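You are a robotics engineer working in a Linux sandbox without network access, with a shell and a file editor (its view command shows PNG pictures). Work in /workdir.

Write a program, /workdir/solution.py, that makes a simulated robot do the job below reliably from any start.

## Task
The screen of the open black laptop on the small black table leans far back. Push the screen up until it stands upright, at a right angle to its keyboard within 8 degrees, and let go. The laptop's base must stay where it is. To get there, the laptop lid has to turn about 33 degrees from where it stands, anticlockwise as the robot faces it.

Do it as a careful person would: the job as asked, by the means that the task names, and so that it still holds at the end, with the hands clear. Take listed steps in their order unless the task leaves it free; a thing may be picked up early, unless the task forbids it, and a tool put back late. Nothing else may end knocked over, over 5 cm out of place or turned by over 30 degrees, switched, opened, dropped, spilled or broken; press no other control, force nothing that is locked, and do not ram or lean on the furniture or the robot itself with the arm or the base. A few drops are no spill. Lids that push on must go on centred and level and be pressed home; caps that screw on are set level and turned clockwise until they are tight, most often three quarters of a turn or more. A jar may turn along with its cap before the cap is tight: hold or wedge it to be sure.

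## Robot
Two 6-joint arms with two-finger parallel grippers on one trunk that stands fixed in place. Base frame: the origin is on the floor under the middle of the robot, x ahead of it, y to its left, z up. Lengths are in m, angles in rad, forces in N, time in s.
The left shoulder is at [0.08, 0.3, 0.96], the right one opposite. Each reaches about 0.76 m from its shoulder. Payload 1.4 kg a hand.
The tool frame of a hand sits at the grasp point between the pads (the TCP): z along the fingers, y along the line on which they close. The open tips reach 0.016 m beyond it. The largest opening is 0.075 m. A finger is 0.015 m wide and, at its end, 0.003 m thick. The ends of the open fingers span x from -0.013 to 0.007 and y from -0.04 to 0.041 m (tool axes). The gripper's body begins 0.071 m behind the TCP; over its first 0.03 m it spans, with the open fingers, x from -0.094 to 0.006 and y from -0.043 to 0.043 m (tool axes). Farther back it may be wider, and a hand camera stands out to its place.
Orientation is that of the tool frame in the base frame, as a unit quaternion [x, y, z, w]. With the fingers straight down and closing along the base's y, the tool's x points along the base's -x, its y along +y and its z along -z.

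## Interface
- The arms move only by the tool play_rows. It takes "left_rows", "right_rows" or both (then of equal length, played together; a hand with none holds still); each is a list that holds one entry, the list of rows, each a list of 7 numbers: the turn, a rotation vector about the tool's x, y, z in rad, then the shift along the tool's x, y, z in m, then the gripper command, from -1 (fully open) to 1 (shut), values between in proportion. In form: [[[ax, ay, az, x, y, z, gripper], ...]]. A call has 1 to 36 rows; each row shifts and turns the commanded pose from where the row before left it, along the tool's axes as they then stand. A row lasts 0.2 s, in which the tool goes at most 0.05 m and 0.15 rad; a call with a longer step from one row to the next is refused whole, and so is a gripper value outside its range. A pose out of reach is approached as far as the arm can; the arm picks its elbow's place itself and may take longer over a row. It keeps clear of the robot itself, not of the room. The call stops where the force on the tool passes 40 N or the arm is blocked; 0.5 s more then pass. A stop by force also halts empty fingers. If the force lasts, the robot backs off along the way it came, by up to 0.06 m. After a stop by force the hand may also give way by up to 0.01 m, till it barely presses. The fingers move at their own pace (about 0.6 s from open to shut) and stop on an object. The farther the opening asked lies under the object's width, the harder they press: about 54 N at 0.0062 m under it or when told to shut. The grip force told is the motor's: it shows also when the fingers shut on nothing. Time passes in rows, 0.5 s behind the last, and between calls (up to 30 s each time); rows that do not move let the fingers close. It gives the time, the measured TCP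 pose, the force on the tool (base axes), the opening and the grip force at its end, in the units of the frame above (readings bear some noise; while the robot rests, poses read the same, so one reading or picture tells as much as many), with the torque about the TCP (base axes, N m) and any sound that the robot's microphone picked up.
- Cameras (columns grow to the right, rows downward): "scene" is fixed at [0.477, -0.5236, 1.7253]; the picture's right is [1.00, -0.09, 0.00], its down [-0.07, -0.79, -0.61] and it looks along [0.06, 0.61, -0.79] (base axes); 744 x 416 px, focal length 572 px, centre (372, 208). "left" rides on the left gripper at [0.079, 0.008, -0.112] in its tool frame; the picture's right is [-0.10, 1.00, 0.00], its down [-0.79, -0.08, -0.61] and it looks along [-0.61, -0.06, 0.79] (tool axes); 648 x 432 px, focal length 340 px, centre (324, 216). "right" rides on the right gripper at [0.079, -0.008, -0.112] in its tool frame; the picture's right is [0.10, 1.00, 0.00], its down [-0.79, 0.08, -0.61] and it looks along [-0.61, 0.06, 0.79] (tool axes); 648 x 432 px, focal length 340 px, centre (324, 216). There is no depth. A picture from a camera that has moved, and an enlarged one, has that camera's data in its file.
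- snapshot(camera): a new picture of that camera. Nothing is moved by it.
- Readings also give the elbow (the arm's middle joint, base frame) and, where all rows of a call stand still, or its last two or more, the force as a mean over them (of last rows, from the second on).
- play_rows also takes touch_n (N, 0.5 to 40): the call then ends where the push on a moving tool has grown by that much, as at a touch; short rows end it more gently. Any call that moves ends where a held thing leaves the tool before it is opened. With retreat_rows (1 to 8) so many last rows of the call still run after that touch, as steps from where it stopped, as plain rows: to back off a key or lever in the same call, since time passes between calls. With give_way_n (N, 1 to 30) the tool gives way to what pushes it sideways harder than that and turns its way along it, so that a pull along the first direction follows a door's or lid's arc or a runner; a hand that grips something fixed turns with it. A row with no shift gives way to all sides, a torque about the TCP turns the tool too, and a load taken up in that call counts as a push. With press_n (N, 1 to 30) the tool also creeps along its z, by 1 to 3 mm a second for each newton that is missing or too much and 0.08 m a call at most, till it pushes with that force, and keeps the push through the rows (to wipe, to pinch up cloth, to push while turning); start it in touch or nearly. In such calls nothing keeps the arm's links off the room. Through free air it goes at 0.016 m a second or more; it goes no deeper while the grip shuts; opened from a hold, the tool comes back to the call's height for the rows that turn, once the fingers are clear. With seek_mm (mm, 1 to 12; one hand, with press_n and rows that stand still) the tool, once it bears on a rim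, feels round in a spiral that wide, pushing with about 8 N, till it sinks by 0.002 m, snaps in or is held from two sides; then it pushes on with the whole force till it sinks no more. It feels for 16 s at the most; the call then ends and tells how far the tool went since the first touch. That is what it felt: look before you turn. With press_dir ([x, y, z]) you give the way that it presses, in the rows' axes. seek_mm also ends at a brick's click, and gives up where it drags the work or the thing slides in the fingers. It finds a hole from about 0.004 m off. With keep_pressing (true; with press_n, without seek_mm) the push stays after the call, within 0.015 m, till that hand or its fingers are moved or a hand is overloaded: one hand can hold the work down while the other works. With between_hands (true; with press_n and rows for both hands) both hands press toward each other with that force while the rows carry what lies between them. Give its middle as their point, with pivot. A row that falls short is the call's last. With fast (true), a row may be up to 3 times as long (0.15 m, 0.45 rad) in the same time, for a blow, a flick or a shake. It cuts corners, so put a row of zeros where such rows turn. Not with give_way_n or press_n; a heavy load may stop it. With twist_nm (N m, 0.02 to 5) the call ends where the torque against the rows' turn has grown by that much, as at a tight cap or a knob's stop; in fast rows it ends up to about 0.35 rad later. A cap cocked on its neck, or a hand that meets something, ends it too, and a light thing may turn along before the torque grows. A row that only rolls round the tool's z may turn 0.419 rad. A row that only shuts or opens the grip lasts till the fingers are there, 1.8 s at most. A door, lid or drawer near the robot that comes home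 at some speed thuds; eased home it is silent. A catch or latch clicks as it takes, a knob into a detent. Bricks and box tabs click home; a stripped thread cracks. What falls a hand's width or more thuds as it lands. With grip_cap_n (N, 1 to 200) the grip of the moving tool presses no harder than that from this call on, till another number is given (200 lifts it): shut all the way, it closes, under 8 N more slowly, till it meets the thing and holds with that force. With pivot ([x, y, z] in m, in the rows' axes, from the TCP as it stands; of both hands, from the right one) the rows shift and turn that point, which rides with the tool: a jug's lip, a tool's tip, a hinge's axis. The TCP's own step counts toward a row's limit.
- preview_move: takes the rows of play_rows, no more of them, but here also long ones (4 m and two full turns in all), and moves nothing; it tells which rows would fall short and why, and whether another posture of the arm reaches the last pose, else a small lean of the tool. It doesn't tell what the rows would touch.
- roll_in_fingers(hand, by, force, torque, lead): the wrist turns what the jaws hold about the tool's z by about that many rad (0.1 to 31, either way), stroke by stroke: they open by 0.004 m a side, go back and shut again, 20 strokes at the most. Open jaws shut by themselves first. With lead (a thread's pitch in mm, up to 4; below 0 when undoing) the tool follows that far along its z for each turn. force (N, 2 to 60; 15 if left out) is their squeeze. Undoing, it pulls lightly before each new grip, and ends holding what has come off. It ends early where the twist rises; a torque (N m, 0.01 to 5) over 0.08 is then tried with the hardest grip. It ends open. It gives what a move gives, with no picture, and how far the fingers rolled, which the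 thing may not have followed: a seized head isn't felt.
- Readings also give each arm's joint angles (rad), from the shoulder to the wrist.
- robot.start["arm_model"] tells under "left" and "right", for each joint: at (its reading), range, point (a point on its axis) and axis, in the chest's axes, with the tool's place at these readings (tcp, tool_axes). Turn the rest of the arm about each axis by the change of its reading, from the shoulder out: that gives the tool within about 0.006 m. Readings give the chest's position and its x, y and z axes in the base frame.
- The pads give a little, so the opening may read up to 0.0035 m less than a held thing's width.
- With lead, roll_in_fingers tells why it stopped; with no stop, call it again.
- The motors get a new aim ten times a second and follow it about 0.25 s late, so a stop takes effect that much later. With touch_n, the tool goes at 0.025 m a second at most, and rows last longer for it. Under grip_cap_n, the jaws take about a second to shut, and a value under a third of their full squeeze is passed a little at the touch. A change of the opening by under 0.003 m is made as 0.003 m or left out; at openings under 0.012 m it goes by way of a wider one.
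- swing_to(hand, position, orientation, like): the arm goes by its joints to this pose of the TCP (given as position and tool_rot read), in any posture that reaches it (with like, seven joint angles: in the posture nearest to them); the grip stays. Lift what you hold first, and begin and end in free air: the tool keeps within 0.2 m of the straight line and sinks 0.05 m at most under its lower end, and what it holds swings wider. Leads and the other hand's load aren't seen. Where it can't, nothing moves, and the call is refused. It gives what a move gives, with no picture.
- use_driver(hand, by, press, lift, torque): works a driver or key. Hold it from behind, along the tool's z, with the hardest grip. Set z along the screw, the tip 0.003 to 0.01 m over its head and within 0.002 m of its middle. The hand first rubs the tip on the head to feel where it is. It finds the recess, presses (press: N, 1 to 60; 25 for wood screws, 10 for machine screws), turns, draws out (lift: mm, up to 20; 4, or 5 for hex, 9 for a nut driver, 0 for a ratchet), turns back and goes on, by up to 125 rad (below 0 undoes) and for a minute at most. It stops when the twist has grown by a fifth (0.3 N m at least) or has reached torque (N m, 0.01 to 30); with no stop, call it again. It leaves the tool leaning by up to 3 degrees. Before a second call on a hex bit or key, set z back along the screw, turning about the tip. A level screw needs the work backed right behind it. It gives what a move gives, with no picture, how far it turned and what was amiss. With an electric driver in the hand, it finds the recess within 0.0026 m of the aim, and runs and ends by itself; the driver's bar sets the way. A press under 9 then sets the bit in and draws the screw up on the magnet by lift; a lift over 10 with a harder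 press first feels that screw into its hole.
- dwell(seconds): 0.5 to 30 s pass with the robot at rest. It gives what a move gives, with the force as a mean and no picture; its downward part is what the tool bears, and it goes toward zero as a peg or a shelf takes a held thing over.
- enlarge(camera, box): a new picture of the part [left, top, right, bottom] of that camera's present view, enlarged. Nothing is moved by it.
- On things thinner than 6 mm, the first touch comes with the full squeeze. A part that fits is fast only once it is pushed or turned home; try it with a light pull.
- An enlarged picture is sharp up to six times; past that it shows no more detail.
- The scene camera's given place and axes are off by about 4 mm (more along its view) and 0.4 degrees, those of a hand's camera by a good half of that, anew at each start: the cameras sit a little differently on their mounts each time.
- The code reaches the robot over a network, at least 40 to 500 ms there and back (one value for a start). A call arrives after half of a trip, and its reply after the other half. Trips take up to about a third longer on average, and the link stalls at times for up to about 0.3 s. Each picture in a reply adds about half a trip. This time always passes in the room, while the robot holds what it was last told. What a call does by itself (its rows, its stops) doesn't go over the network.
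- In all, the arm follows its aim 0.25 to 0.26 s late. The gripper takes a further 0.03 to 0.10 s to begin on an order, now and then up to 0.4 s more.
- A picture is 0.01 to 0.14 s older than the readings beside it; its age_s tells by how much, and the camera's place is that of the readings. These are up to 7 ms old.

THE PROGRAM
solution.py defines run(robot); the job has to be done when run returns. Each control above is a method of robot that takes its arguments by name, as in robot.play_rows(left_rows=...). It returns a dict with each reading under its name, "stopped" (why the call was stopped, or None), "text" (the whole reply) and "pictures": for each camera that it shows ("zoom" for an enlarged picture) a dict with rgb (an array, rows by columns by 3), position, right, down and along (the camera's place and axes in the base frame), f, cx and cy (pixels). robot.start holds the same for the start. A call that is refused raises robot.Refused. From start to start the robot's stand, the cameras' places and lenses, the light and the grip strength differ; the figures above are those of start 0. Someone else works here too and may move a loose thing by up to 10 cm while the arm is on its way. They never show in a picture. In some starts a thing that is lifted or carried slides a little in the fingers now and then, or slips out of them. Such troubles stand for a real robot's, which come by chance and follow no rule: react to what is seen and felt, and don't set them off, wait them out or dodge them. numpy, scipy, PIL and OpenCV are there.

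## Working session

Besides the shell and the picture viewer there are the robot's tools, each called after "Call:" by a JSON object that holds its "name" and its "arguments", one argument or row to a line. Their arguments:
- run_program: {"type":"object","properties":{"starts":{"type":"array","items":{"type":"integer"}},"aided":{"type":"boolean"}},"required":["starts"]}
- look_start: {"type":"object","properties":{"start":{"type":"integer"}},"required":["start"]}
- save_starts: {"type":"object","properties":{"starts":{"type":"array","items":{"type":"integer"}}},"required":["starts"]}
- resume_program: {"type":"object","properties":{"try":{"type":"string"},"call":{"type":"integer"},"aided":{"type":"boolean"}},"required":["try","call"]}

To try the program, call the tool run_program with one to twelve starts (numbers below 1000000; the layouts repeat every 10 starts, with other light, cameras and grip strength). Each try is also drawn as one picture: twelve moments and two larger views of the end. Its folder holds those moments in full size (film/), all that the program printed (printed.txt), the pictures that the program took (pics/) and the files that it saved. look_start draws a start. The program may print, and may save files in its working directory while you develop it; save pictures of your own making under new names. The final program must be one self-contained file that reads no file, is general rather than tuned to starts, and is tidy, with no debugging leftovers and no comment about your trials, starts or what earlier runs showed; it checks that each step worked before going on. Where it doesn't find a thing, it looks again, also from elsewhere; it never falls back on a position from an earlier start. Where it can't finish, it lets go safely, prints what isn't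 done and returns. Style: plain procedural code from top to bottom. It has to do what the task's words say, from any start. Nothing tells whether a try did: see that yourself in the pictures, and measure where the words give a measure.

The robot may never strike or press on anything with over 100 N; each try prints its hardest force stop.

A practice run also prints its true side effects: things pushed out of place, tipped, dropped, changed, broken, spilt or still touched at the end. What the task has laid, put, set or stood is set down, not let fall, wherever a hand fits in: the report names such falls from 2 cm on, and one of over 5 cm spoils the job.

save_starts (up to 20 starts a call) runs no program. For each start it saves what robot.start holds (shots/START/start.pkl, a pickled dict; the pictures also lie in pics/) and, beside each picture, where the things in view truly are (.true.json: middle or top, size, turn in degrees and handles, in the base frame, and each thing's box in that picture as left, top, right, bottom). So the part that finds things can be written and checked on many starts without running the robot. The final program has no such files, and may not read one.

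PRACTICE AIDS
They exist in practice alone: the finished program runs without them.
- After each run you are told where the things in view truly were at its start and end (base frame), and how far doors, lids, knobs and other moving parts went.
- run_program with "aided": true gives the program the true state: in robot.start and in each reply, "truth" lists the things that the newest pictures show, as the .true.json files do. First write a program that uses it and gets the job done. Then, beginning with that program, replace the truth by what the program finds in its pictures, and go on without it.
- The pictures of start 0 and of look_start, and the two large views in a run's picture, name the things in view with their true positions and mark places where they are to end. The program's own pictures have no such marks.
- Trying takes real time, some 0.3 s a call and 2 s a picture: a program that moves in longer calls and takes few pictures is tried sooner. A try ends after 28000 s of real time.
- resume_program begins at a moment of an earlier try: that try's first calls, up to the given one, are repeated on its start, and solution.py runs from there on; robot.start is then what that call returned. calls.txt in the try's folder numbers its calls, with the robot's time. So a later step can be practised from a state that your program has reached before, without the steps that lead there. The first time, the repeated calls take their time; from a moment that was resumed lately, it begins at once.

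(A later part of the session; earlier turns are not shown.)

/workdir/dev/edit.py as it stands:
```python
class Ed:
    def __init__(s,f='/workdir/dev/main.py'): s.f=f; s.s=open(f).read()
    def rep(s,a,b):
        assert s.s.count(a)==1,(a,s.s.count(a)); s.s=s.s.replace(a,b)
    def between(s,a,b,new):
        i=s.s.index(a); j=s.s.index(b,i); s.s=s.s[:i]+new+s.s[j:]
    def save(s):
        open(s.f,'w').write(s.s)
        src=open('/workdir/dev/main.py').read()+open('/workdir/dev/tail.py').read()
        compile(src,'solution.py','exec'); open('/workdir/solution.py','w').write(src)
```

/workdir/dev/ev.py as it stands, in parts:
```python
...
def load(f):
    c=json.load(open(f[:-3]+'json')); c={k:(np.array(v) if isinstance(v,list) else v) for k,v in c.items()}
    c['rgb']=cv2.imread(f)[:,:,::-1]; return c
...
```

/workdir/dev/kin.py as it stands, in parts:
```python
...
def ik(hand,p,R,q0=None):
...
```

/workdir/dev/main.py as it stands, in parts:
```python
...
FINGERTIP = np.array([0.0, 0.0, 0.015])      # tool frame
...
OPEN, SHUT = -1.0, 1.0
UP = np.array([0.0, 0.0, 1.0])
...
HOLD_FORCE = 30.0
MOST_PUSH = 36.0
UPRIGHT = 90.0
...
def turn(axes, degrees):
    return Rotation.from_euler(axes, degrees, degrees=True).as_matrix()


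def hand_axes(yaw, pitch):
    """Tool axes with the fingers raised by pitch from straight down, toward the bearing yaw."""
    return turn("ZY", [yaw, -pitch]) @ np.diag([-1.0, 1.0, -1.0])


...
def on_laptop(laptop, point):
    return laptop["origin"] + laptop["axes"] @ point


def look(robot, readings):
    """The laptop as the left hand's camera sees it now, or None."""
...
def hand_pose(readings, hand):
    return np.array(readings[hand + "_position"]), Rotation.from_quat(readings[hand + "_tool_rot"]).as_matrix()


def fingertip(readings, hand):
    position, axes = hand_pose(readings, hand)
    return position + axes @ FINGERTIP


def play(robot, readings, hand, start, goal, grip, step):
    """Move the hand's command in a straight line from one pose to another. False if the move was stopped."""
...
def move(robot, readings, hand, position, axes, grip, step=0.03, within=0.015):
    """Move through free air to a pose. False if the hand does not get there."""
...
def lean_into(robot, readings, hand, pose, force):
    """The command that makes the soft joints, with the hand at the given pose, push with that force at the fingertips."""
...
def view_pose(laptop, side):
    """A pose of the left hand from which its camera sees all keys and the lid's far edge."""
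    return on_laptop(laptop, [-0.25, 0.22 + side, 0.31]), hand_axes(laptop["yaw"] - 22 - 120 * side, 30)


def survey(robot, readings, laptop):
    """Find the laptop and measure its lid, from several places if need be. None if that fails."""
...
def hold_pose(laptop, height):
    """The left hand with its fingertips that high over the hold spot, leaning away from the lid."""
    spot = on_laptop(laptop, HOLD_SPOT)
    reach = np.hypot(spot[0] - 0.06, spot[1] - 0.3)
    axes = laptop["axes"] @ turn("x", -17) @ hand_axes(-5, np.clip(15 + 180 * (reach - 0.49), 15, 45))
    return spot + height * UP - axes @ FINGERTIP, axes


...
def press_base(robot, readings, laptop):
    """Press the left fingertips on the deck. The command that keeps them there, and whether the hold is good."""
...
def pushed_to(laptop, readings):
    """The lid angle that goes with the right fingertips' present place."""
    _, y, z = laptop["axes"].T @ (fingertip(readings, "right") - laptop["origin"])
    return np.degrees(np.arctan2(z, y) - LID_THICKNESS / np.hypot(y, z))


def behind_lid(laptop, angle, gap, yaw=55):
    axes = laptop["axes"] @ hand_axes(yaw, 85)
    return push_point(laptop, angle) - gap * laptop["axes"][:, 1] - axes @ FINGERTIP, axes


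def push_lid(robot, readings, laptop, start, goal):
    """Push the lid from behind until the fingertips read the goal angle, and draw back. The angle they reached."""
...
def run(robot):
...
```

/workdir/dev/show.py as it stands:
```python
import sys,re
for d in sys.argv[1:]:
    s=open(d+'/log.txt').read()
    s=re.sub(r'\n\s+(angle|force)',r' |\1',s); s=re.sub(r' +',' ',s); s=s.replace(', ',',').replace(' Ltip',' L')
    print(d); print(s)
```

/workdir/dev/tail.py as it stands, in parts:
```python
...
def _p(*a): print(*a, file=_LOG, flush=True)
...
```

```bash
cd /workdir; python3 - <<'EOF'
import sys,pickle; sys.path.insert(0,'dev')
print({pickle.load(open(f'shots/{i}/start.pkl','rb'))['pictures']['left']['f'] for i in range(20)})
from kin import *
import main as M
for o in [(.53,-.004),(.63,-.054),(.68,-.1),(.73,-.054),(.63,-.154),(.53,.096),(.48,0)]:
    lap={'origin':np.array([*o,.762]),'axes':np.eye(3),'yaw':0}
    spot=M.on_laptop(lap,M.HOLD_SPOT); reach=np.hypot(spot[0]-.06,spot[1]-.3)
    res=[]
    for pitch in range(0,50,3):
        R=M.turn('x',-17)@M.hand_axes(-5,pitch)
        if all(ik('left',spot+[0,0,h]-R@M.FINGERTIP,R)[1]<.002 for h in (.11,-.02)): res.append(pitch)
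    print(o,round(reach,3),'min pitch',res[:1],'used',round(float(np.clip(15+180*(reach-.49),15,45))),'view',round(ik('left',*M.view_pose(lap,0))[1],3),'right',[round(ik('right',*M.behind_lid(lap,a,g,y))[1],3) for a,g,y in((125,.09,30),(125,.03,55),(90,0,55),(90,.13,40))])
EOF
python3 - <<'EOF'
import sys; sys.path.insert(0,'/workdir/dev')
from edit import Ed
e=Ed()
e.between("def press_base","def push_point",'''def press_base(robot, readings, laptop):
    """Press the left fingertips on the deck and keep pressing. The way the hand went, and whether the hold is good."""
    pose = hand_pose(readings, "left")
    way = lean_into(robot, readings, "left", pose, laptop["axes"] @ [0.25, -0.15, -1.0])[0] - pose[0]
    way /= np.linalg.norm(way)
    for _ in range(4):
        readings.update(robot.play_rows(left_rows=[[[0, 0, 0, 0, 0, 0, SHUT]] * 16], press_n=HOLD_FORCE,
                                        press_dir=(pose[1].T @ way).tolist(), keep_pressing=True))
        if readings["stopped"] or np.linalg.norm(fingertip(readings, "left") - on_laptop(laptop, HOLD_SPOT)) > 0.03:
            return way, False
        if readings["left_wrist_force"][2] > HOLD_FORCE - 2:
            break
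    robot.snapshot(camera="left")
    return way, readings["left_wrist_force"][2] > 0.7 * HOLD_FORCE


''')
e.between("            command, held = press_base","        laptop = survey(robot, readings, near","""            position, axes = hand_pose(readings, "left")
            way, held = press_base(robot, readings, near)
            if held:
                reached = push_lid(robot, readings, near, laptop["lid"] - bias, UPRIGHT - bias)
            play(robot, readings, "left", (position, axes), (position - 0.15 * way, axes), SHUT, 0.012)
            move(robot, readings, "left", *hold_pose(near, 0.09), SHUT)
""")
e.rep("HOLD_FORCE = 30.0","HOLD_FORCE = 28.0")
e.rep("bias = 0.0 ","bias = 1.5 ")
e.save()
EOF
```

```text
{339.7}
(0.53, -0.004) 0.402 min pitch [0] used 15 view 0.0 right [np.float64(0.0), np.float64(0.0), np.float64(0.0), np.float64(0.0)]
(0.63, -0.054) 0.513 min pitch [3] used 19 view 0.0 right [np.float64(0.0), np.float64(0.0), np.float64(0.0), np.float64(0.0)]
(0.68, -0.1) 0.58 min pitch [18] used 31 view 0.0 right [np.float64(0.0), np.float64(0.0), np.float64(0.0), np.float64(0.0)]
(0.73, -0.054) 0.602 min pitch [24] used 35 view 0.0 right [np.float64(0.0), np.float64(0.0), np.float64(0.0), np.float64(0.0)]
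(0.63, -0.154) 0.569 min pitch [15] used 29 view 0.0 right [np.float64(0.0), np.float64(0.0), np.float64(0.0), np.float64(0.0)]
(0.53, 0.096) 0.361 min pitch [0] used 15 view 0.0 right [np.float64(0.0), np.float64(0.0), np.float64(0.0), np.float64(0.0)]
(0.48, 0) 0.357 min pitch [0] used 15 view 0.0 right [np.float64(0.0), np.float64(0.0), np.float64(0.0), np.float64(0.0)]
```

Call:
{"name": "run_program", "arguments": {
  "starts": [3,7],
  "aided": true
}}

```text
start 3: the program ran to its end; ended at 119 s after 46 calls; force stops 0; side effects: none; picture: runs/008_start3/film.png
truly, at the start (base frame, m): laptop lid middle [0.63, -0.118, 0.852], turned to 124.1 degrees (shut 0.0, open 125.0); laptop power button middle [0.464, -0.022, 0.754], slid to -0.0 (shut 0.0, open 0.002); laptop middle [0.63, 0.055, 0.753], turned 180.0 degrees
truly, at the end (base frame, m): laptop lid middle [0.63, -0.118, 0.852], turned to 124.3 degrees (shut 0.0, open 125.0); laptop power button middle [0.464, -0.022, 0.754], slid to -0.0 (shut 0.0, open 0.002); laptop middle [0.63, 0.055, 0.753], turned -180.0 degrees
truly, parts that move: laptop lid turns from 0 (shut) to 125 (open) degrees: 124.1 at the start, 124.1 to 124.3 on the way, 124.3 at the end; laptop power button slides from 0 (shut) to 2 (open) mm: -0 at the start, -0 to -0 on the way, -0 at the end
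Not done: the screen stands at 125 degrees to the keyboard.

start 7: the program ran to its end; ended at 97 s after 60 calls; force stops 4, the hardest at 41 N; side effects: none; picture: runs/008_start7/film.png
truly, at the start (base frame, m): laptop lid middle [0.53, -0.067, 0.853], turned to 124.1 degrees (shut 0.0, open 125.0); laptop middle [0.53, 0.105, 0.753], turned -180.0 degrees
truly, at the end (base frame, m): laptop lid middle [0.53, -0.068, 0.852], turned to 124.3 degrees (shut 0.0, open 125.0); laptop power button middle [0.364, 0.028, 0.754], slid to -0.0 (shut 0.0, open 0.002); laptop middle [0.53, 0.105, 0.753], turned -180.0 degrees
truly, parts that move: laptop lid turns from 0 (shut) to 125 (open) degrees: 124.1 at the start, 124.1 to 124.3 on the way, 124.3 at the end; laptop power button slides from 0 (shut) to 2 (open) mm: -0 at the start, -0 to -0 on the way, -0 at the end
Not done: the screen stands at 125 degrees to the keyboard.
```

```bash
cd /workdir; python3 dev/show.py runs/008_start3 | sed -n 8,14p | cut -c1-330; python3 dev/show.py runs/008_start7 | sed -n 8,14p| cut -c1-330
```

```text
14.2 l n=7 [0.5067,0.0435,0.7805] F [-1.6,2.0,3.2] LF 3.2 T 124.1 [0.63,-0.054,0.763] 0 0
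18.5 l n=16 [0.5019,0.0465,0.7671] F [-5.6,6.2,21.2] LF 21.2 T 124.2 [0.63,-0.054,0.763] 0 0
23.3 l n=16 [0.5507,0.0262,0.7647] F [-3.1,1.0,0.8] LF 0.8 stopped in row 16 (left hand): the arm was blocked (hand on something outside); the commanded pose is now the measured one ['stops so far: 1','he arm was blocked (hand on something outside); the commanded pose is now the measured one'] T 124.2 [0.63,-0.054,0.763] 0 0
26.9 l n=13 [0.5425,0.024,0.8984] F [1.0,0.3,-3.8] LF -3.8 ['stops so far: 1'] T 124.2 [0.63,-0.054,0.763] 0 0
29.0 l n=5 [0.5095,0.0429,0.873] F [-10.0,5.4,-1.0] LF -1.0 ['stops so far: 1'] T 124.2 [0.63,-0.054,0.763] 0 0
31.8 l n=9 [0.3919,0.1563,1.0612] F [-3.0,2.1,-4.7] LF -4.7 ['stops so far: 1'] T 124.2 [0.63,-0.054,0.763] 0 0
LOOK ([0.6385,-0.054,0.7596],-1.2,44,124.8) T 124.2 [0.63,-0.054,0.763] 0 0
10.1 l n=7 [0.3993,0.0909,0.7871] F [0.3,0.4,2.4] LF 2.4 T 124.1 [0.53,-0.004,0.763] 0 0
13.9 l n=16 [0.3957,0.0978,0.7742] F [-5.1,6.4,32.2] LF 32.2 T 124.1 [0.53,-0.004,0.763] 0 0
17.3 r n=13 [0.4211,-0.2231,0.9297] F [-0.1,1.3,4.7] LF 38.1 T 124.1 [0.53,-0.004,0.763] 0 0
18.3 r n=4 [0.4206,-0.2141,0.9222] F [0.9,0.4,-2.6] LF 4.2 stopped in row 3 (left hand): the force on the tool passed its limit at 40 N (the readings are from after the stop); the commanded pose is now the measured one ['stops so far: 1,the hardest at 40 N','at 40 N (the readings are from after the stop); the commanded pose is n
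21.5 l n=13 [0.4233,0.058,0.9049] F [-1.1,0.3,-2.6] LF -2.6 ['stops so far: 1,the hardest at 40 N'] T 124.1 [0.53,-0.004,0.763] 0 0
22.5 l n=2 [0.4041,0.0874,0.8739] F [2.8,0.3,-1.5] LF -1.5 ['stops so far: 1,the hardest at 40 N'] T 124.1 [0.53,-0.004,0.763] 0 0
24.9 l n=9 [0.2749,0.2015,1.0718] F [0.0,-0.5,-2.8] LF -2.8 ['stops so far: 1,the hardest at 40 N'] T 124.1 [0.53,-0.004,0.763] 0 0
```

```bash
cd /workdir; python3 - <<'EOF'
import sys; sys.path.insert(0,'/workdir/dev')
from edit import Ed
e=Ed()
e.between("def hold_pose","def push_point",'''def hold_pose(laptop, height, raised=0.0):
    """The left hand, its fingertips that high over the hold spot: as upright as reach allows, leaning off the lid."""
    spot = on_laptop(laptop, HOLD_SPOT)
    reach = np.hypot(spot[0] - 0.06, spot[1] - 0.3)
    axes = laptop["axes"] @ turn("x", -15) @ hand_axes(-5, np.clip(8 + 230 * (reach - 0.51), 6, 35) + raised)
    return spot + height * UP - axes @ FINGERTIP, axes


def reach_for_base(robot, readings, laptop):
    """Guide the left fingertips by sight to just over the hold spot. The laptop's pose, or None."""
    for height in (0.11, 0.04):
        for _ in range(3):
            if not move(robot, readings, "left", *hold_pose(laptop, height, raised=12), OPEN):
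                return None
            seen = look(robot, readings)
            if seen is None:
                return None
            drift = np.linalg.norm(on_laptop(seen, HOLD_SPOT) - on_laptop(laptop, HOLD_SPOT))
            laptop = seen
            if drift < 0.02:
                break
        else:
            return None
    if not move(robot, readings, "left", *hold_pose(laptop, 0.012), SHUT, step=0.006, within=0.006):
        return None
    return laptop


def base_is_held(readings, laptop):
    on_spot = np.linalg.norm(fingertip(readings, "left") - on_laptop(laptop, HOLD_SPOT)) < 0.022
    return on_spot and readings["left_wrist_force"][2] > 0.65 * HOLD_FORCE


def press_base(robot, readings, laptop):
    """Press the left fingertips on the deck and keep pressing. False if the hold is not good."""
    downward = hand_pose(readings, "left")[1].T @ -UP
    for _ in range(3):
        readings.update(robot.play_rows(left_rows=[[[0, 0, 0, 0, 0, 0, SHUT]] * 18], press_n=HOLD_FORCE,
                                        press_dir=downward.tolist(), keep_pressing=True))
        if readings["stopped"] or readings["left_wrist_force"][2] > HOLD_FORCE - 3:
            break
    robot.snapshot(camera="left")
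    return not readings["stopped"] and base_is_held(readings, laptop)


''')
e.between("            position, axes = hand_pose(readings, \"left\")\n","        laptop = survey(robot, readings, near","""            position, axes = hand_pose(readings, "left")
            if press_base(robot, readings, near):
                reached = push_lid(robot, readings, near, laptop["lid"] - bias, UPRIGHT - bias)
            play(robot, readings, "left", (position, axes), (position + 0.13 * UP, axes), SHUT, 0.012)
            move(robot, readings, "left", *hold_pose(near, 0.09, raised=12), SHUT)
""")
e.between("def push_lid","def run(",'''def push_lid(robot, readings, laptop, start, goal):
    """Push the lid from behind until the fingertips read the goal angle, and draw back. The angle they reached."""
    position, axes = behind_lid(laptop, start, 0.09, 30)
    if not (move(robot, readings, "right", position - 0.03 * laptop["axes"][:, 0], axes, SHUT)
            and move(robot, readings, "right", *behind_lid(laptop, start, 0.03), SHUT)):
        return None
    command = hand_pose(readings, "right")
    angle, force = pushed_to(laptop, readings), 0.0
    for _ in range(30):
        if angle < goal + 0.7 or force > MOST_PUSH or not base_is_held(readings, laptop):
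            break
        aim = angle - np.clip(0.7 * (angle - goal), 1.0, 5.0)
        pose = behind_lid(laptop, aim, 0.0)
        normal = laptop["axes"] @ turn("x", aim) @ -UP
        # Pushing a little toward the hinge as well keeps the base from tipping.
        way = laptop["axes"] @ turn("x", aim) @ [0.0, -0.1, -1.0]
        target = lean_into(robot, readings, "right", pose, force * way)
        if not play(robot, readings, "right", command, target, SHUT, 0.006):
            break
        command, angle = target, pushed_to(laptop, readings)
        give = (lean_into(robot, readings, "right", pose, way)[0] - pose[0]) @ normal
        force = max(force + np.radians(angle - aim) * PUSH_RADIUS / give, 0.0)
        _p("        force", round(force, 1), "give", round(give * 1000, 2), "aim", round(aim, 1))
    command = lean_into(robot, readings, "right", hand_pose(readings, "right"), -np.array(readings["right_wrist_force"]))
    play(robot, readings, "right", command, behind_lid(laptop, angle, 0.04), SHUT, 0.015)
    position, axes = behind_lid(laptop, angle, 0.12, 35)
    move(robot, readings, "right", position - 0.03 * laptop["axes"][:, 0], axes, SHUT)
    return angle


''')
e.save()
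EOF
```

```text
(no output)
```

Call:
{"name": "run_program", "arguments": {
  "starts": [3,7,14,6],
  "aided": true
}}

```text
start 3: the program ran to its end; ended at 65 s after 31 calls; force stops 0; side effects: none; picture: runs/009_start3/film.png
truly, at the start (base frame, m): laptop lid middle [0.63, -0.118, 0.852], turned to 124.1 degrees (shut 0.0, open 125.0); laptop power button middle [0.464, -0.022, 0.754], slid to -0.0 (shut 0.0, open 0.002); laptop middle [0.63, 0.055, 0.753], turned 180.0 degrees
truly, at the end (base frame, m): laptop lid middle [0.63, -0.06, 0.872], turned to 92.0 degrees (shut 0.0, open 125.0); laptop middle [0.63, 0.055, 0.753], turned -180.0 degrees
truly, parts that move: laptop lid turns from 0 (shut) to 125 (open) degrees: 124.1 at the start, 92 to 124.2 on the way, 92 at the end; laptop power button slides from 0 (shut) to 2 (open) mm: -0 at the start, -0 to -0 on the way, -0 at the end
Done: the screen stands at 92 degrees to the keyboard.

start 7: the program ran to its end; ended at 47 s after 31 calls; force stops 0; side effects: none; picture: runs/009_start7/film.png
truly, at the start (base frame, m): laptop lid middle [0.53, -0.067, 0.853], turned to 124.1 degrees (shut 0.0, open 125.0); laptop middle [0.53, 0.105, 0.753], turned -180.0 degrees
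truly, at the end (base frame, m): laptop lid middle [0.53, -0.009, 0.872], turned to 91.1 degrees (shut 0.0, open 125.0); laptop power button middle [0.364, 0.028, 0.754], slid to -0.0 (shut 0.0, open 0.002); laptop middle [0.53, 0.105, 0.753], turned -180.0 degrees
truly, parts that move: laptop lid turns from 0 (shut) to 125 (open) degrees: 124.1 at the start, 91.1 to 124.1 on the way, 91.1 at the end; laptop power button slides from 0 (shut) to 2 (open) mm: -0 at the start, -0 to -0 on the way, -0 at the end
Done: the screen stands at 92 degrees to the keyboard.

start 14: the program ran to its end; ended at 46 s after 30 calls; force stops 0; side effects: none; picture: runs/009_start14/film.png
truly, at the start (base frame, m): laptop lid middle [0.53, -0.067, 0.853], turned to 123.9 degrees (shut 0.0, open 125.0); laptop middle [0.53, 0.105, 0.753], turned 180.0 degrees
truly, at the end (base frame, m): laptop lid middle [0.53, -0.007, 0.872], turned to 90.5 degrees (shut 0.0, open 125.0); laptop power button middle [0.364, 0.028, 0.754], slid to -0.0 (shut 0.0, open 0.002); laptop middle [0.53, 0.105, 0.753], turned -180.0 degrees
truly, parts that move: laptop lid turns from 0 (shut) to 125 (open) degrees: 123.9 at the start, 90.5 to 123.9 on the way, 90.5 at the end; laptop power button slides from 0 (shut) to 2 (open) mm: -0 at the start, -0 to -0 on the way, -0 at the end
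Done: the screen stands at 91 degrees to the keyboard.

start 6: the program ran to its end; ended at 55 s after 29 calls; force stops 0; side effects: none; picture: runs/009_start6/film.png
truly, at the start (base frame, m): laptop lid middle [0.63, -0.118, 0.852], turned to 124.8 degrees (shut 0.0, open 125.0); laptop power button middle [0.464, -0.022, 0.754], slid to -0.0 (shut 0.0, open 0.002); laptop middle [0.63, 0.055, 0.753], turned -180.0 degrees
truly, at the end (base frame, m): laptop lid middle [0.63, -0.059, 0.872], turned to 91.6 degrees (shut 0.0, open 125.0); laptop power button middle [0.464, -0.022, 0.754], slid to -0.0 (shut 0.0, open 0.002); laptop middle [0.63, 0.055, 0.753], turned -180.0 degrees
truly, parts that move: laptop lid turns from 0 (shut) to 125 (open) degrees: 124.8 at the start, 91.6 to 125 on the way, 91.6 at the end; laptop power button slides from 0 (shut) to 2 (open) mm: -0 at the start, -0 to -0 on the way, -0 at the end
Done: the screen stands at 92 degrees to the keyboard.
```

```bash
cd /workdir && cat dev/main.py && cat dev/tail.py && ls runs | tail -20
```

```text
"""Push the laptop's screen upright with the right hand while the left hand holds the base down.

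The laptop's frame has its origin in the middle of the hinge, x along the hinge away from the robot,
y toward the palm rest and z up. It is found from the key legends in the left hand's camera.
"""
import cv2
import numpy as np
from scipy.spatial import cKDTree
from scipy.spatial.transform import Rotation

# The laptop's shape, in its own frame (m).
KEY_PITCH = 0.021
KEYS = np.array([[0.1306 - KEY_PITCH * (k + 0.4 * row), 0.024 + KEY_PITCH * row, 0.0]
                 for row, count in enumerate((12, 12, 10, 10)) for k in range(count)])
HALF_WIDTH = 0.165
LID_LENGTH = 0.222
LID_THICKNESS = 0.006
HOLD_SPOT = np.array([-0.124, 0.10, 0.0])    # bare deck, clear of keys, touchpad and power button
PUSH_X = -0.08                               # where along the hinge the lid is pushed
PUSH_RADIUS = 0.195                          # and how far from the hinge
DESK_HEIGHT = 0.76                           # only seeds the search for the keys

FINGERTIP = np.array([0.0, 0.0, 0.015])      # tool frame
FINGER_ROW = 160                             # the fingers never reach above this row of a hand's picture
OPEN, SHUT = -1.0, 1.0
UP = np.array([0.0, 0.0, 1.0])
JOINT_STIFFNESS = (80, 80, 80, 80, 10, 10, 10)    # N m / rad, shoulder to wrist
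HOLD_FORCE = 28.0
MOST_PUSH = 36.0
UPRIGHT = 90.0
GOOD_ENOUGH, TOLERANCE = 3.0, 8.0            # degrees


def turn(axes, degrees):
    return Rotation.from_euler(axes, degrees, degrees=True).as_matrix()


def hand_axes(yaw, pitch):
    """Tool axes with the fingers raised by pitch from straight down, toward the bearing yaw."""
    return turn("ZY", [yaw, -pitch]) @ np.diag([-1.0, 1.0, -1.0])


# ---------------------------------------------------------------- seeing

def camera_axes(picture):
    return Rotation.from_matrix(np.array([picture["right"], picture["down"], picture["along"]]).T).as_matrix()


def project(picture, points):
    """Pixels of points that are given in the camera's frame."""
    return points[..., :2] / np.maximum(points[..., 2:], 1e-3) * picture["f"] + [picture["cx"], picture["cy"]]


def brightness_at(picture, points):
    """Grey values at a grid of points in the camera's frame; NaN outside the picture."""
    grey = np.asarray(picture["rgb"], np.float32).mean(axis=2)
    pixels = (project(picture, points) - 0.5).astype(np.float32)
    return cv2.remap(grey, pixels[..., 0], pixels[..., 1], cv2.INTER_LINEAR, borderValue=np.nan)


def bright_spots(picture, axes, origin, x_range, y_range, step):
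    """Key-sized bright spots on a plane whose pose is given in the camera's frame, and their strengths."""
    x, y = np.meshgrid(np.arange(*x_range, step), np.arange(*y_range, step))
    points = np.dstack([x, y, 0 * x]) @ axes.T + origin
    flat = brightness_at(picture, points)
    key = np.ones((int(0.017 / step) | 1,) * 2, np.uint8)
    inside = cv2.erode(np.isfinite(flat).astype(np.uint8), key) > 0
    marks = cv2.morphologyEx(np.nan_to_num(flat), cv2.MORPH_TOPHAT, key)
    response = cv2.GaussianBlur(marks, (0, 0), 0.0042 / step) - cv2.GaussianBlur(marks, (0, 0), 0.009 / step)
    peaks = (response == cv2.dilate(response, key)) & (response > 0.7) & inside
    strongest = np.argsort(-response[peaks])[:200]
    return points[peaks][strongest], response[peaks][strongest]


def fit_keys(picture, axes, origin, spots, weights, gates):
    """Refine the laptop's pose in the camera's frame by pairing keys with spots. None if too few pair up."""
    if len(spots) < 12:
        return None
    lens = np.array([[picture["f"], 0, picture["cx"]], [0, picture["f"], picture["cy"]], [0, 0, 1.0]])
    for gate in gates:
        on_plane = spots * ((origin @ axes[:, 2]) / (spots @ axes[:, 2]))[:, None]
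        gap, nearest = cKDTree(on_plane).query(KEYS @ axes.T + origin)
        paired = gap < gate
        if paired.sum() < 12:
            return None
        rotvec, origin = cv2.solvePnPRefineLM(KEYS[paired], project(picture, spots[nearest[paired]]), lens, None,
                                              cv2.Rodrigues(axes)[0], origin.reshape(3, 1).copy())
        axes, origin = cv2.Rodrigues(rotvec)[0], origin.ravel()
    u, v = project(picture, KEYS @ axes.T + origin).T
    missing = ~paired & (v > 15) & (v < FINGER_ROW) & (np.abs(u - picture["cx"]) < picture["cx"] - 15)
    score = np.sum((weights[nearest] * (1 - (gap / 0.008) ** 2))[paired]) - missing.sum()
    return {"axes": axes, "origin": origin, "score": score, "keys": paired.sum(), "missing": missing.sum()}


def spot_weights(strengths):
    return np.minimum(2 * strengths / np.median(strengths[:20]), 1.0) if len(strengths) else strengths


def refine_keys(picture, fit):
    """Fit the keys again in a fine top view that is made with the given pose."""
    spots, strengths = bright_spots(picture, fit["axes"], fit["origin"], (-0.18, 0.18), (0.0, 0.12), 0.0005)
    return fit_keys(picture, fit["axes"], fit["origin"], spots, spot_weights(strengths), (0.008, 0.006, 0.005, 0.004))


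def find_keys(picture):
    """The laptop's pose in the camera's frame, or None. Spots vote for it over camera tilts and laptop yaws."""
    camera, eye = camera_axes(picture), np.asarray(picture["position"])
    height = eye[2] - DESK_HEIGHT
    corner, cell, cells = np.array([0.25, -0.4]), 0.004, 200
    spots, strengths = bright_spots(picture, camera.T, camera.T @ [-eye[0], -eye[1], -height],
                                    (0.25, 1.0), (-0.35, 0.4), 0.0015)
    if len(spots) < 12:
        return None
    weights = spot_weights(strengths)
    guesses = []
    for pitch in range(-8, 9, 2):
        for roll in range(-6, 7, 3):
            tilted = turn("yx", [pitch, roll]) @ camera
            rays = spots @ tilted.T
            places = eye[:2] + rays[:, :2] * (height / np.maximum(-rays[:, 2:], 0.01))
            for yaw in range(-36, 37, 3):
                spin = turn("z", yaw)
                votes = np.round((places[:, None] - (KEYS @ spin.T)[:, :2] - corner) / cell).astype(int)
                valid = ((votes >= 0) & (votes < cells)).all(axis=2)
                tally = np.bincount((votes @ [cells, 1])[valid], (weights[:, None] * valid)[valid], cells ** 2)
                _, most, _, (j, i) = cv2.minMaxLoc(cv2.GaussianBlur(tally.reshape(cells, cells).astype(float), (5, 5), 1.0))
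                origin = np.append(corner + cell * np.array([i, j]) - eye[:2], -height)
                guesses.append((most, tilted.T @ spin, tilted.T @ origin))
    guesses.sort(key=lambda guess: -guess[0])
    fits = [fit_keys(picture, axes, origin, spots, weights, (0.009, 0.008, 0.006, 0.005)) for _, axes, origin in guesses[:30]]
    fit = max(filter(None, fits), key=lambda fit: fit["score"], default=None)
    if fit is None:
        return None
    # The keys form a lattice, so the same pose shifted by whole keys has to be ruled out.
    fits = [fit_keys(picture, fit["axes"], fit["origin"] + fit["axes"] @ [KEY_PITCH * (k - 0.4 * row), KEY_PITCH * row, 0],
                     spots, weights, (0.008, 0.006, 0.005)) for k in range(-7, 8) for row in (-1, 0, 1)]
    fit = max(filter(None, fits), key=lambda fit: fit["score"], default=fit)
    for _ in range(2):
        fit = refine_keys(picture, fit) or fit
    return fit if fit["keys"] >= 18 and fit["missing"] <= 5 else None


def lid_angle(picture, fit):
    """Degrees between lid and keyboard, from the lid's dark far edge against the lighter room; None if unclear."""
    angles = np.radians(np.arange(50, 140, 0.25))[:, None]
    radii = np.linspace(0.07, LID_LENGTH - 0.01, 30)
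    sides = []
    for offset in (-0.003, 0.003):
        y = radii * np.cos(angles) + offset * np.sin(angles)
        z = radii * np.sin(angles) - offset * np.cos(angles)
        sides.append(brightness_at(picture, np.dstack([0 * y + HALF_WIDTH, y, z]) @ fit["axes"].T + fit["origin"]))
    contrast = np.nan_to_num((sides[1] - sides[0]) / (sides[1] + sides[0] + 10))
    score = np.sort(contrast, axis=1)[:, :24].mean(axis=1)
    if score.max() < 0.1:
        return None
    weight = np.maximum(score - 0.7 * score.max(), 0) * (np.abs(angles[:, 0] - angles[np.argmax(score), 0]) < 0.05)
    return float(np.degrees(np.average(angles[:, 0], weights=weight)))


def place_laptop(picture, fit, anchor):
    """The laptop's frame in the base frame. The level keyboard corrects the camera's tilt about the anchor."""
    camera = camera_axes(picture)
    level = Rotation.align_vectors([UP], [camera @ fit["axes"][:, 2]])[0].as_matrix()
    axes = level @ camera @ fit["axes"]
    origin = anchor + level @ (np.asarray(picture["position"]) - anchor + camera @ fit["origin"])
    return {"origin": origin, "axes": axes, "yaw": np.degrees(np.arctan2(axes[1, 0], axes[0, 0])), "keys": fit["keys"]}


def on_laptop(laptop, point):
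    return laptop["origin"] + laptop["axes"] @ point


def look(robot, readings):
    """The laptop as the left hand's camera sees it now, or None."""
    picture = robot.snapshot(camera="left")["pictures"]["left"]
    fit = find_keys(picture)
    if fit is None:
        return None
    laptop = place_laptop(picture, fit, hand_pose(readings, "left")[0])
    laptop["lid"] = lid_angle(picture, fit)
    return laptop


# ---------------------------------------------------------------- moving

def hand_pose(readings, hand):
    return np.array(readings[hand + "_position"]), Rotation.from_quat(readings[hand + "_tool_rot"]).as_matrix()


def fingertip(readings, hand):
    position, axes = hand_pose(readings, hand)
    return position + axes @ FINGERTIP


def play(robot, readings, hand, start, goal, grip, step):
    """Move the hand's command in a straight line from one pose to another. False if the move was stopped."""
    shift = goal[0] - start[0]
    rotvec = Rotation.from_matrix(start[1].T @ goal[1]).as_rotvec()
    count = int(np.ceil(max(np.linalg.norm(shift) / step, np.linalg.norm(rotvec) / 0.12, 1)))
    rows = [[*(rotvec / count).tolist(), *(Rotation.from_rotvec(-rotvec * k / count).apply(start[1].T @ shift) / count).tolist(), grip]
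            for k in range(count)]
    for first in range(0, count, 36):
        readings.update(robot.play_rows(**{hand + "_rows": [rows[first:first + 36]]}))
        if readings["stopped"]:
            return False
    return True


def move(robot, readings, hand, position, axes, grip, step=0.03, within=0.015):
    """Move through free air to a pose. False if the hand does not get there."""
    for _ in range(2):
        if not play(robot, readings, hand, hand_pose(readings, hand), (position, axes), grip, step):
            return False
        if np.linalg.norm(hand_pose(readings, hand)[0] - position) < within:
            return True
    return False


def lean_into(robot, readings, hand, pose, force):
    """The command that makes the soft joints, with the hand at the given pose, push with that force at the fingertips."""
    model = robot.start["arm_model"][hand]
    tip = fingertip(readings, hand)
    rotation, shift, joints = np.eye(3), np.array(readings["chest position"]), []
    for axis, point, at, angle, stiffness in zip(model["axis"], model["point"], model["at"],
                                                 readings[hand + "_joint angles"], JOINT_STIFFNESS):
        axis, point = rotation @ axis, rotation @ point + shift
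        joints.append((axis * (np.cross(axis, tip - point) @ force) / stiffness, point))
        step = Rotation.from_rotvec(axis * (angle - at)).as_matrix()
        rotation, shift = step @ rotation, step @ (shift - point) + point
    position, axes = pose
    for rotvec, point in reversed(joints):
        step = Rotation.from_rotvec(rotvec).as_matrix()
        position, axes = step @ (position - point) + point, step @ axes
    return position, axes


# ---------------------------------------------------------------- the job's steps

def view_pose(laptop, side):
    """A pose of the left hand from which its camera sees all keys and the lid's far edge."""
    return on_laptop(laptop, [-0.25, 0.22 + side, 0.31]), hand_axes(laptop["yaw"] - 22 - 120 * side, 30)


def survey(robot, readings, laptop):
    """Find the laptop and measure its lid, from several places if need be. None if that fails."""
    searches = [([0.33, 0.22, 1.06], -22, 28), ([0.30, 0.12, 1.04], -20, 20), ([0.42, 0.25, 1.08], -35, 32),
                ([0.32, 0.28, 1.04], -5, 22), ([0.38, 0.08, 1.05], -20, 32)]
    sides = [0.0, -0.04, 0.04, -0.08]
    while searches and sides:
        if laptop is None:
            position, yaw, pitch = searches.pop(0)
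            move(robot, readings, "left", np.array(position), hand_axes(yaw, pitch), OPEN)
        else:
            move(robot, readings, "left", *view_pose(laptop, sides.pop(0)), OPEN)
        laptop = look(robot, readings)
        if laptop and laptop["keys"] >= 38 and laptop["lid"] is not None:
            return laptop
    return None


def hold_pose(laptop, height, raised=0.0):
    """The left hand, its fingertips that high over the hold spot: as upright as reach allows, leaning off the lid."""
    spot = on_laptop(laptop, HOLD_SPOT)
    reach = np.hypot(spot[0] - 0.06, spot[1] - 0.3)
    axes = laptop["axes"] @ turn("x", -15) @ hand_axes(-5, np.clip(8 + 230 * (reach - 0.51), 6, 35) + raised)
    return spot + height * UP - axes @ FINGERTIP, axes


def reach_for_base(robot, readings, laptop):
    """Guide the left fingertips by sight to just over the hold spot. The laptop's pose, or None."""
    for height in (0.11, 0.04):
        for _ in range(3):
            if not move(robot, readings, "left", *hold_pose(laptop, height, raised=12), OPEN):
                return None
            seen = look(robot, readings)
            if seen is None:
                return None
            drift = np.linalg.norm(on_laptop(seen, HOLD_SPOT) - on_laptop(laptop, HOLD_SPOT))
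            laptop = seen
            if drift < 0.02:
                break
        else:
            return None
    if not move(robot, readings, "left", *hold_pose(laptop, 0.012), SHUT, step=0.006, within=0.006):
        return None
    return laptop


def base_is_held(readings, laptop):
    on_spot = np.linalg.norm(fingertip(readings, "left") - on_laptop(laptop, HOLD_SPOT)) < 0.022
    return on_spot and readings["left_wrist_force"][2] > 0.65 * HOLD_FORCE


def press_base(robot, readings, laptop):
    """Press the left fingertips on the deck and keep pressing. False if the hold is not good."""
    downward = hand_pose(readings, "left")[1].T @ -UP
    for _ in range(3):
        readings.update(robot.play_rows(left_rows=[[[0, 0, 0, 0, 0, 0, SHUT]] * 18], press_n=HOLD_FORCE,
                                        press_dir=downward.tolist(), keep_pressing=True))
        if readings["stopped"] or readings["left_wrist_force"][2] > HOLD_FORCE - 3:
            break
    robot.snapshot(camera="left")
    return not readings["stopped"] and base_is_held(readings, laptop)


def push_point(laptop, angle):
    """Where the fingertips touch the lid's back when it stands at that angle."""
    return on_laptop(laptop, turn("x", angle) @ [PUSH_X, PUSH_RADIUS, LID_THICKNESS])


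def pushed_to(laptop, readings):
    """The lid angle that goes with the right fingertips' present place."""
    _, y, z = laptop["axes"].T @ (fingertip(readings, "right") - laptop["origin"])
    return np.degrees(np.arctan2(z, y) - LID_THICKNESS / np.hypot(y, z))


def behind_lid(laptop, angle, gap, yaw=55):
    axes = laptop["axes"] @ hand_axes(yaw, 85)
    return push_point(laptop, angle) - gap * laptop["axes"][:, 1] - axes @ FINGERTIP, axes


def push_lid(robot, readings, laptop, start, goal):
    """Push the lid from behind until the fingertips read the goal angle, and draw back. The angle they reached."""
    position, axes = behind_lid(laptop, start, 0.09, 30)
    if not (move(robot, readings, "right", position - 0.03 * laptop["axes"][:, 0], axes, SHUT)
            and move(robot, readings, "right", *behind_lid(laptop, start, 0.03), SHUT)):
        return None
    command = hand_pose(readings, "right")
    angle, force = pushed_to(laptop, readings), 0.0
    for _ in range(30):
        if angle < goal + 0.7 or force > MOST_PUSH or not base_is_held(readings, laptop):
            break
        aim = angle - np.clip(0.7 * (angle - goal), 1.0, 5.0)
        pose = behind_lid(laptop, aim, 0.0)
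        normal = laptop["axes"] @ turn("x", aim) @ -UP
        # Pushing a little toward the hinge as well keeps the base from tipping.
        way = laptop["axes"] @ turn("x", aim) @ [0.0, -0.1, -1.0]
        target = lean_into(robot, readings, "right", pose, force * way)
        if not play(robot, readings, "right", command, target, SHUT, 0.006):
            break
        command, angle = target, pushed_to(laptop, readings)
        give = (lean_into(robot, readings, "right", pose, way)[0] - pose[0]) @ normal
        force = max(force + np.radians(angle - aim) * PUSH_RADIUS / give, 0.0)
        _p("        force", round(force, 1), "give", round(give * 1000, 2), "aim", round(aim, 1))
    command = lean_into(robot, readings, "right", hand_pose(readings, "right"), -np.array(readings["right_wrist_force"]))
    play(robot, readings, "right", command, behind_lid(laptop, angle, 0.04), SHUT, 0.015)
    position, axes = behind_lid(laptop, angle, 0.12, 35)
    move(robot, readings, "right", position - 0.03 * laptop["axes"][:, 0], axes, SHUT)
    return angle


def run(robot):
    readings = dict(robot.start)
    laptop = survey(robot, readings, None)
    bias = 1.5    # how far the lid stays behind the angle that the fingertips read
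    for _ in range(4):
        if laptop is None or laptop["lid"] < UPRIGHT + GOOD_ENOUGH:
            break
        near, reached = reach_for_base(robot, readings, laptop), None
        if near:
            position, axes = hand_pose(readings, "left")
            if press_base(robot, readings, near):
                reached = push_lid(robot, readings, near, laptop["lid"] - bias, UPRIGHT - bias)
            play(robot, readings, "left", (position, axes), (position + 0.13 * UP, axes), SHUT, 0.012)
            move(robot, readings, "left", *hold_pose(near, 0.09, raised=12), SHUT)
        laptop = survey(robot, readings, near or laptop)
        if laptop and reached is not None:
            bias = np.clip(laptop["lid"] - reached, -10, 10)
    if laptop is None:
        print("Not done: the laptop and its lid could not be made out.")
    elif abs(laptop["lid"] - UPRIGHT) > TOLERANCE:
        print(f"Not done: the screen stands at {laptop['lid']:.0f} degrees to the keyboard.")
    else:
        print(f"Done: the screen stands at {laptop['lid']:.0f} degrees to the keyboard.")


_run, _look, _pushed = run, look, pushed_to
_LOG = open("log.txt", "w")
def _p(*a): print(*a, file=_LOG, flush=True)
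def _tr(r):
    tr = {t["name"]: t for t in r.get("truth", []) or []}
    s = ""
    if "laptop lid" in tr: s += f" T {tr['laptop lid']['now']} {tr['laptop lid']['pivot']}"
    if "laptop" in tr: s += f" {tr['laptop']['yaw'] % 360 - 180:.0f} {tr['laptop']['tilt']}"
    return s
class _Proxy:
    def __init__(s, r): s.r = r; s.start = r.start; s.Refused = r.Refused; s.last = {}
    def __getattr__(s, n):
        def f(**k):
            out = getattr(s.r, n)(**k); s.last = out
            if n == "play_rows":
                h = "left" if "left_rows" in k else "right"
                extra = [l for l in out["text"].split("\n") if "reach" in l or "short" in l or "stop" in l or "no longer" in l]
                _p(f"{out['clock']:.1f} {h[0]} n={len(k[h + '_rows'][0])}", out[h + "_position"], "F", out[h + "_wrist_force"], "LF", out["left_wrist_force"][2], out["stopped"] or "", [e[-90:] for e in extra] or "", _tr(out))
            return out
        return f
def look(robot, readings):
    l = _look(robot, readings)
    _p("LOOK", l and (np.round(l["origin"], 4).tolist(), round(float(l["yaw"]), 1), int(l["keys"]), l["lid"] and round(l["lid"], 1)), _tr(robot.last))
    return l
def pushed_to(laptop, readings):
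    a = _pushed(laptop, readings)
    q = laptop["axes"].T @ (fingertip(readings, "right") - laptop["origin"])
    _p("     angle", round(float(a), 1), "r", round(float(np.hypot(q[1], q[2])), 3), "x", round(float(q[0]), 3), "Ltip", np.round(laptop["axes"].T @ (fingertip(readings, "left") - laptop["origin"]), 3).tolist())
    return a
def run(robot):
    _run(_Proxy(robot))
006_start0
006_start14
007_start1
007_start10
007_start12
007_start13
007_start2
007_start3
007_start4
007_start5
007_start6
007_start7
007_start8
007_start9
008_start3
008_start7
009_start14
009_start3
009_start6
009_start7
```

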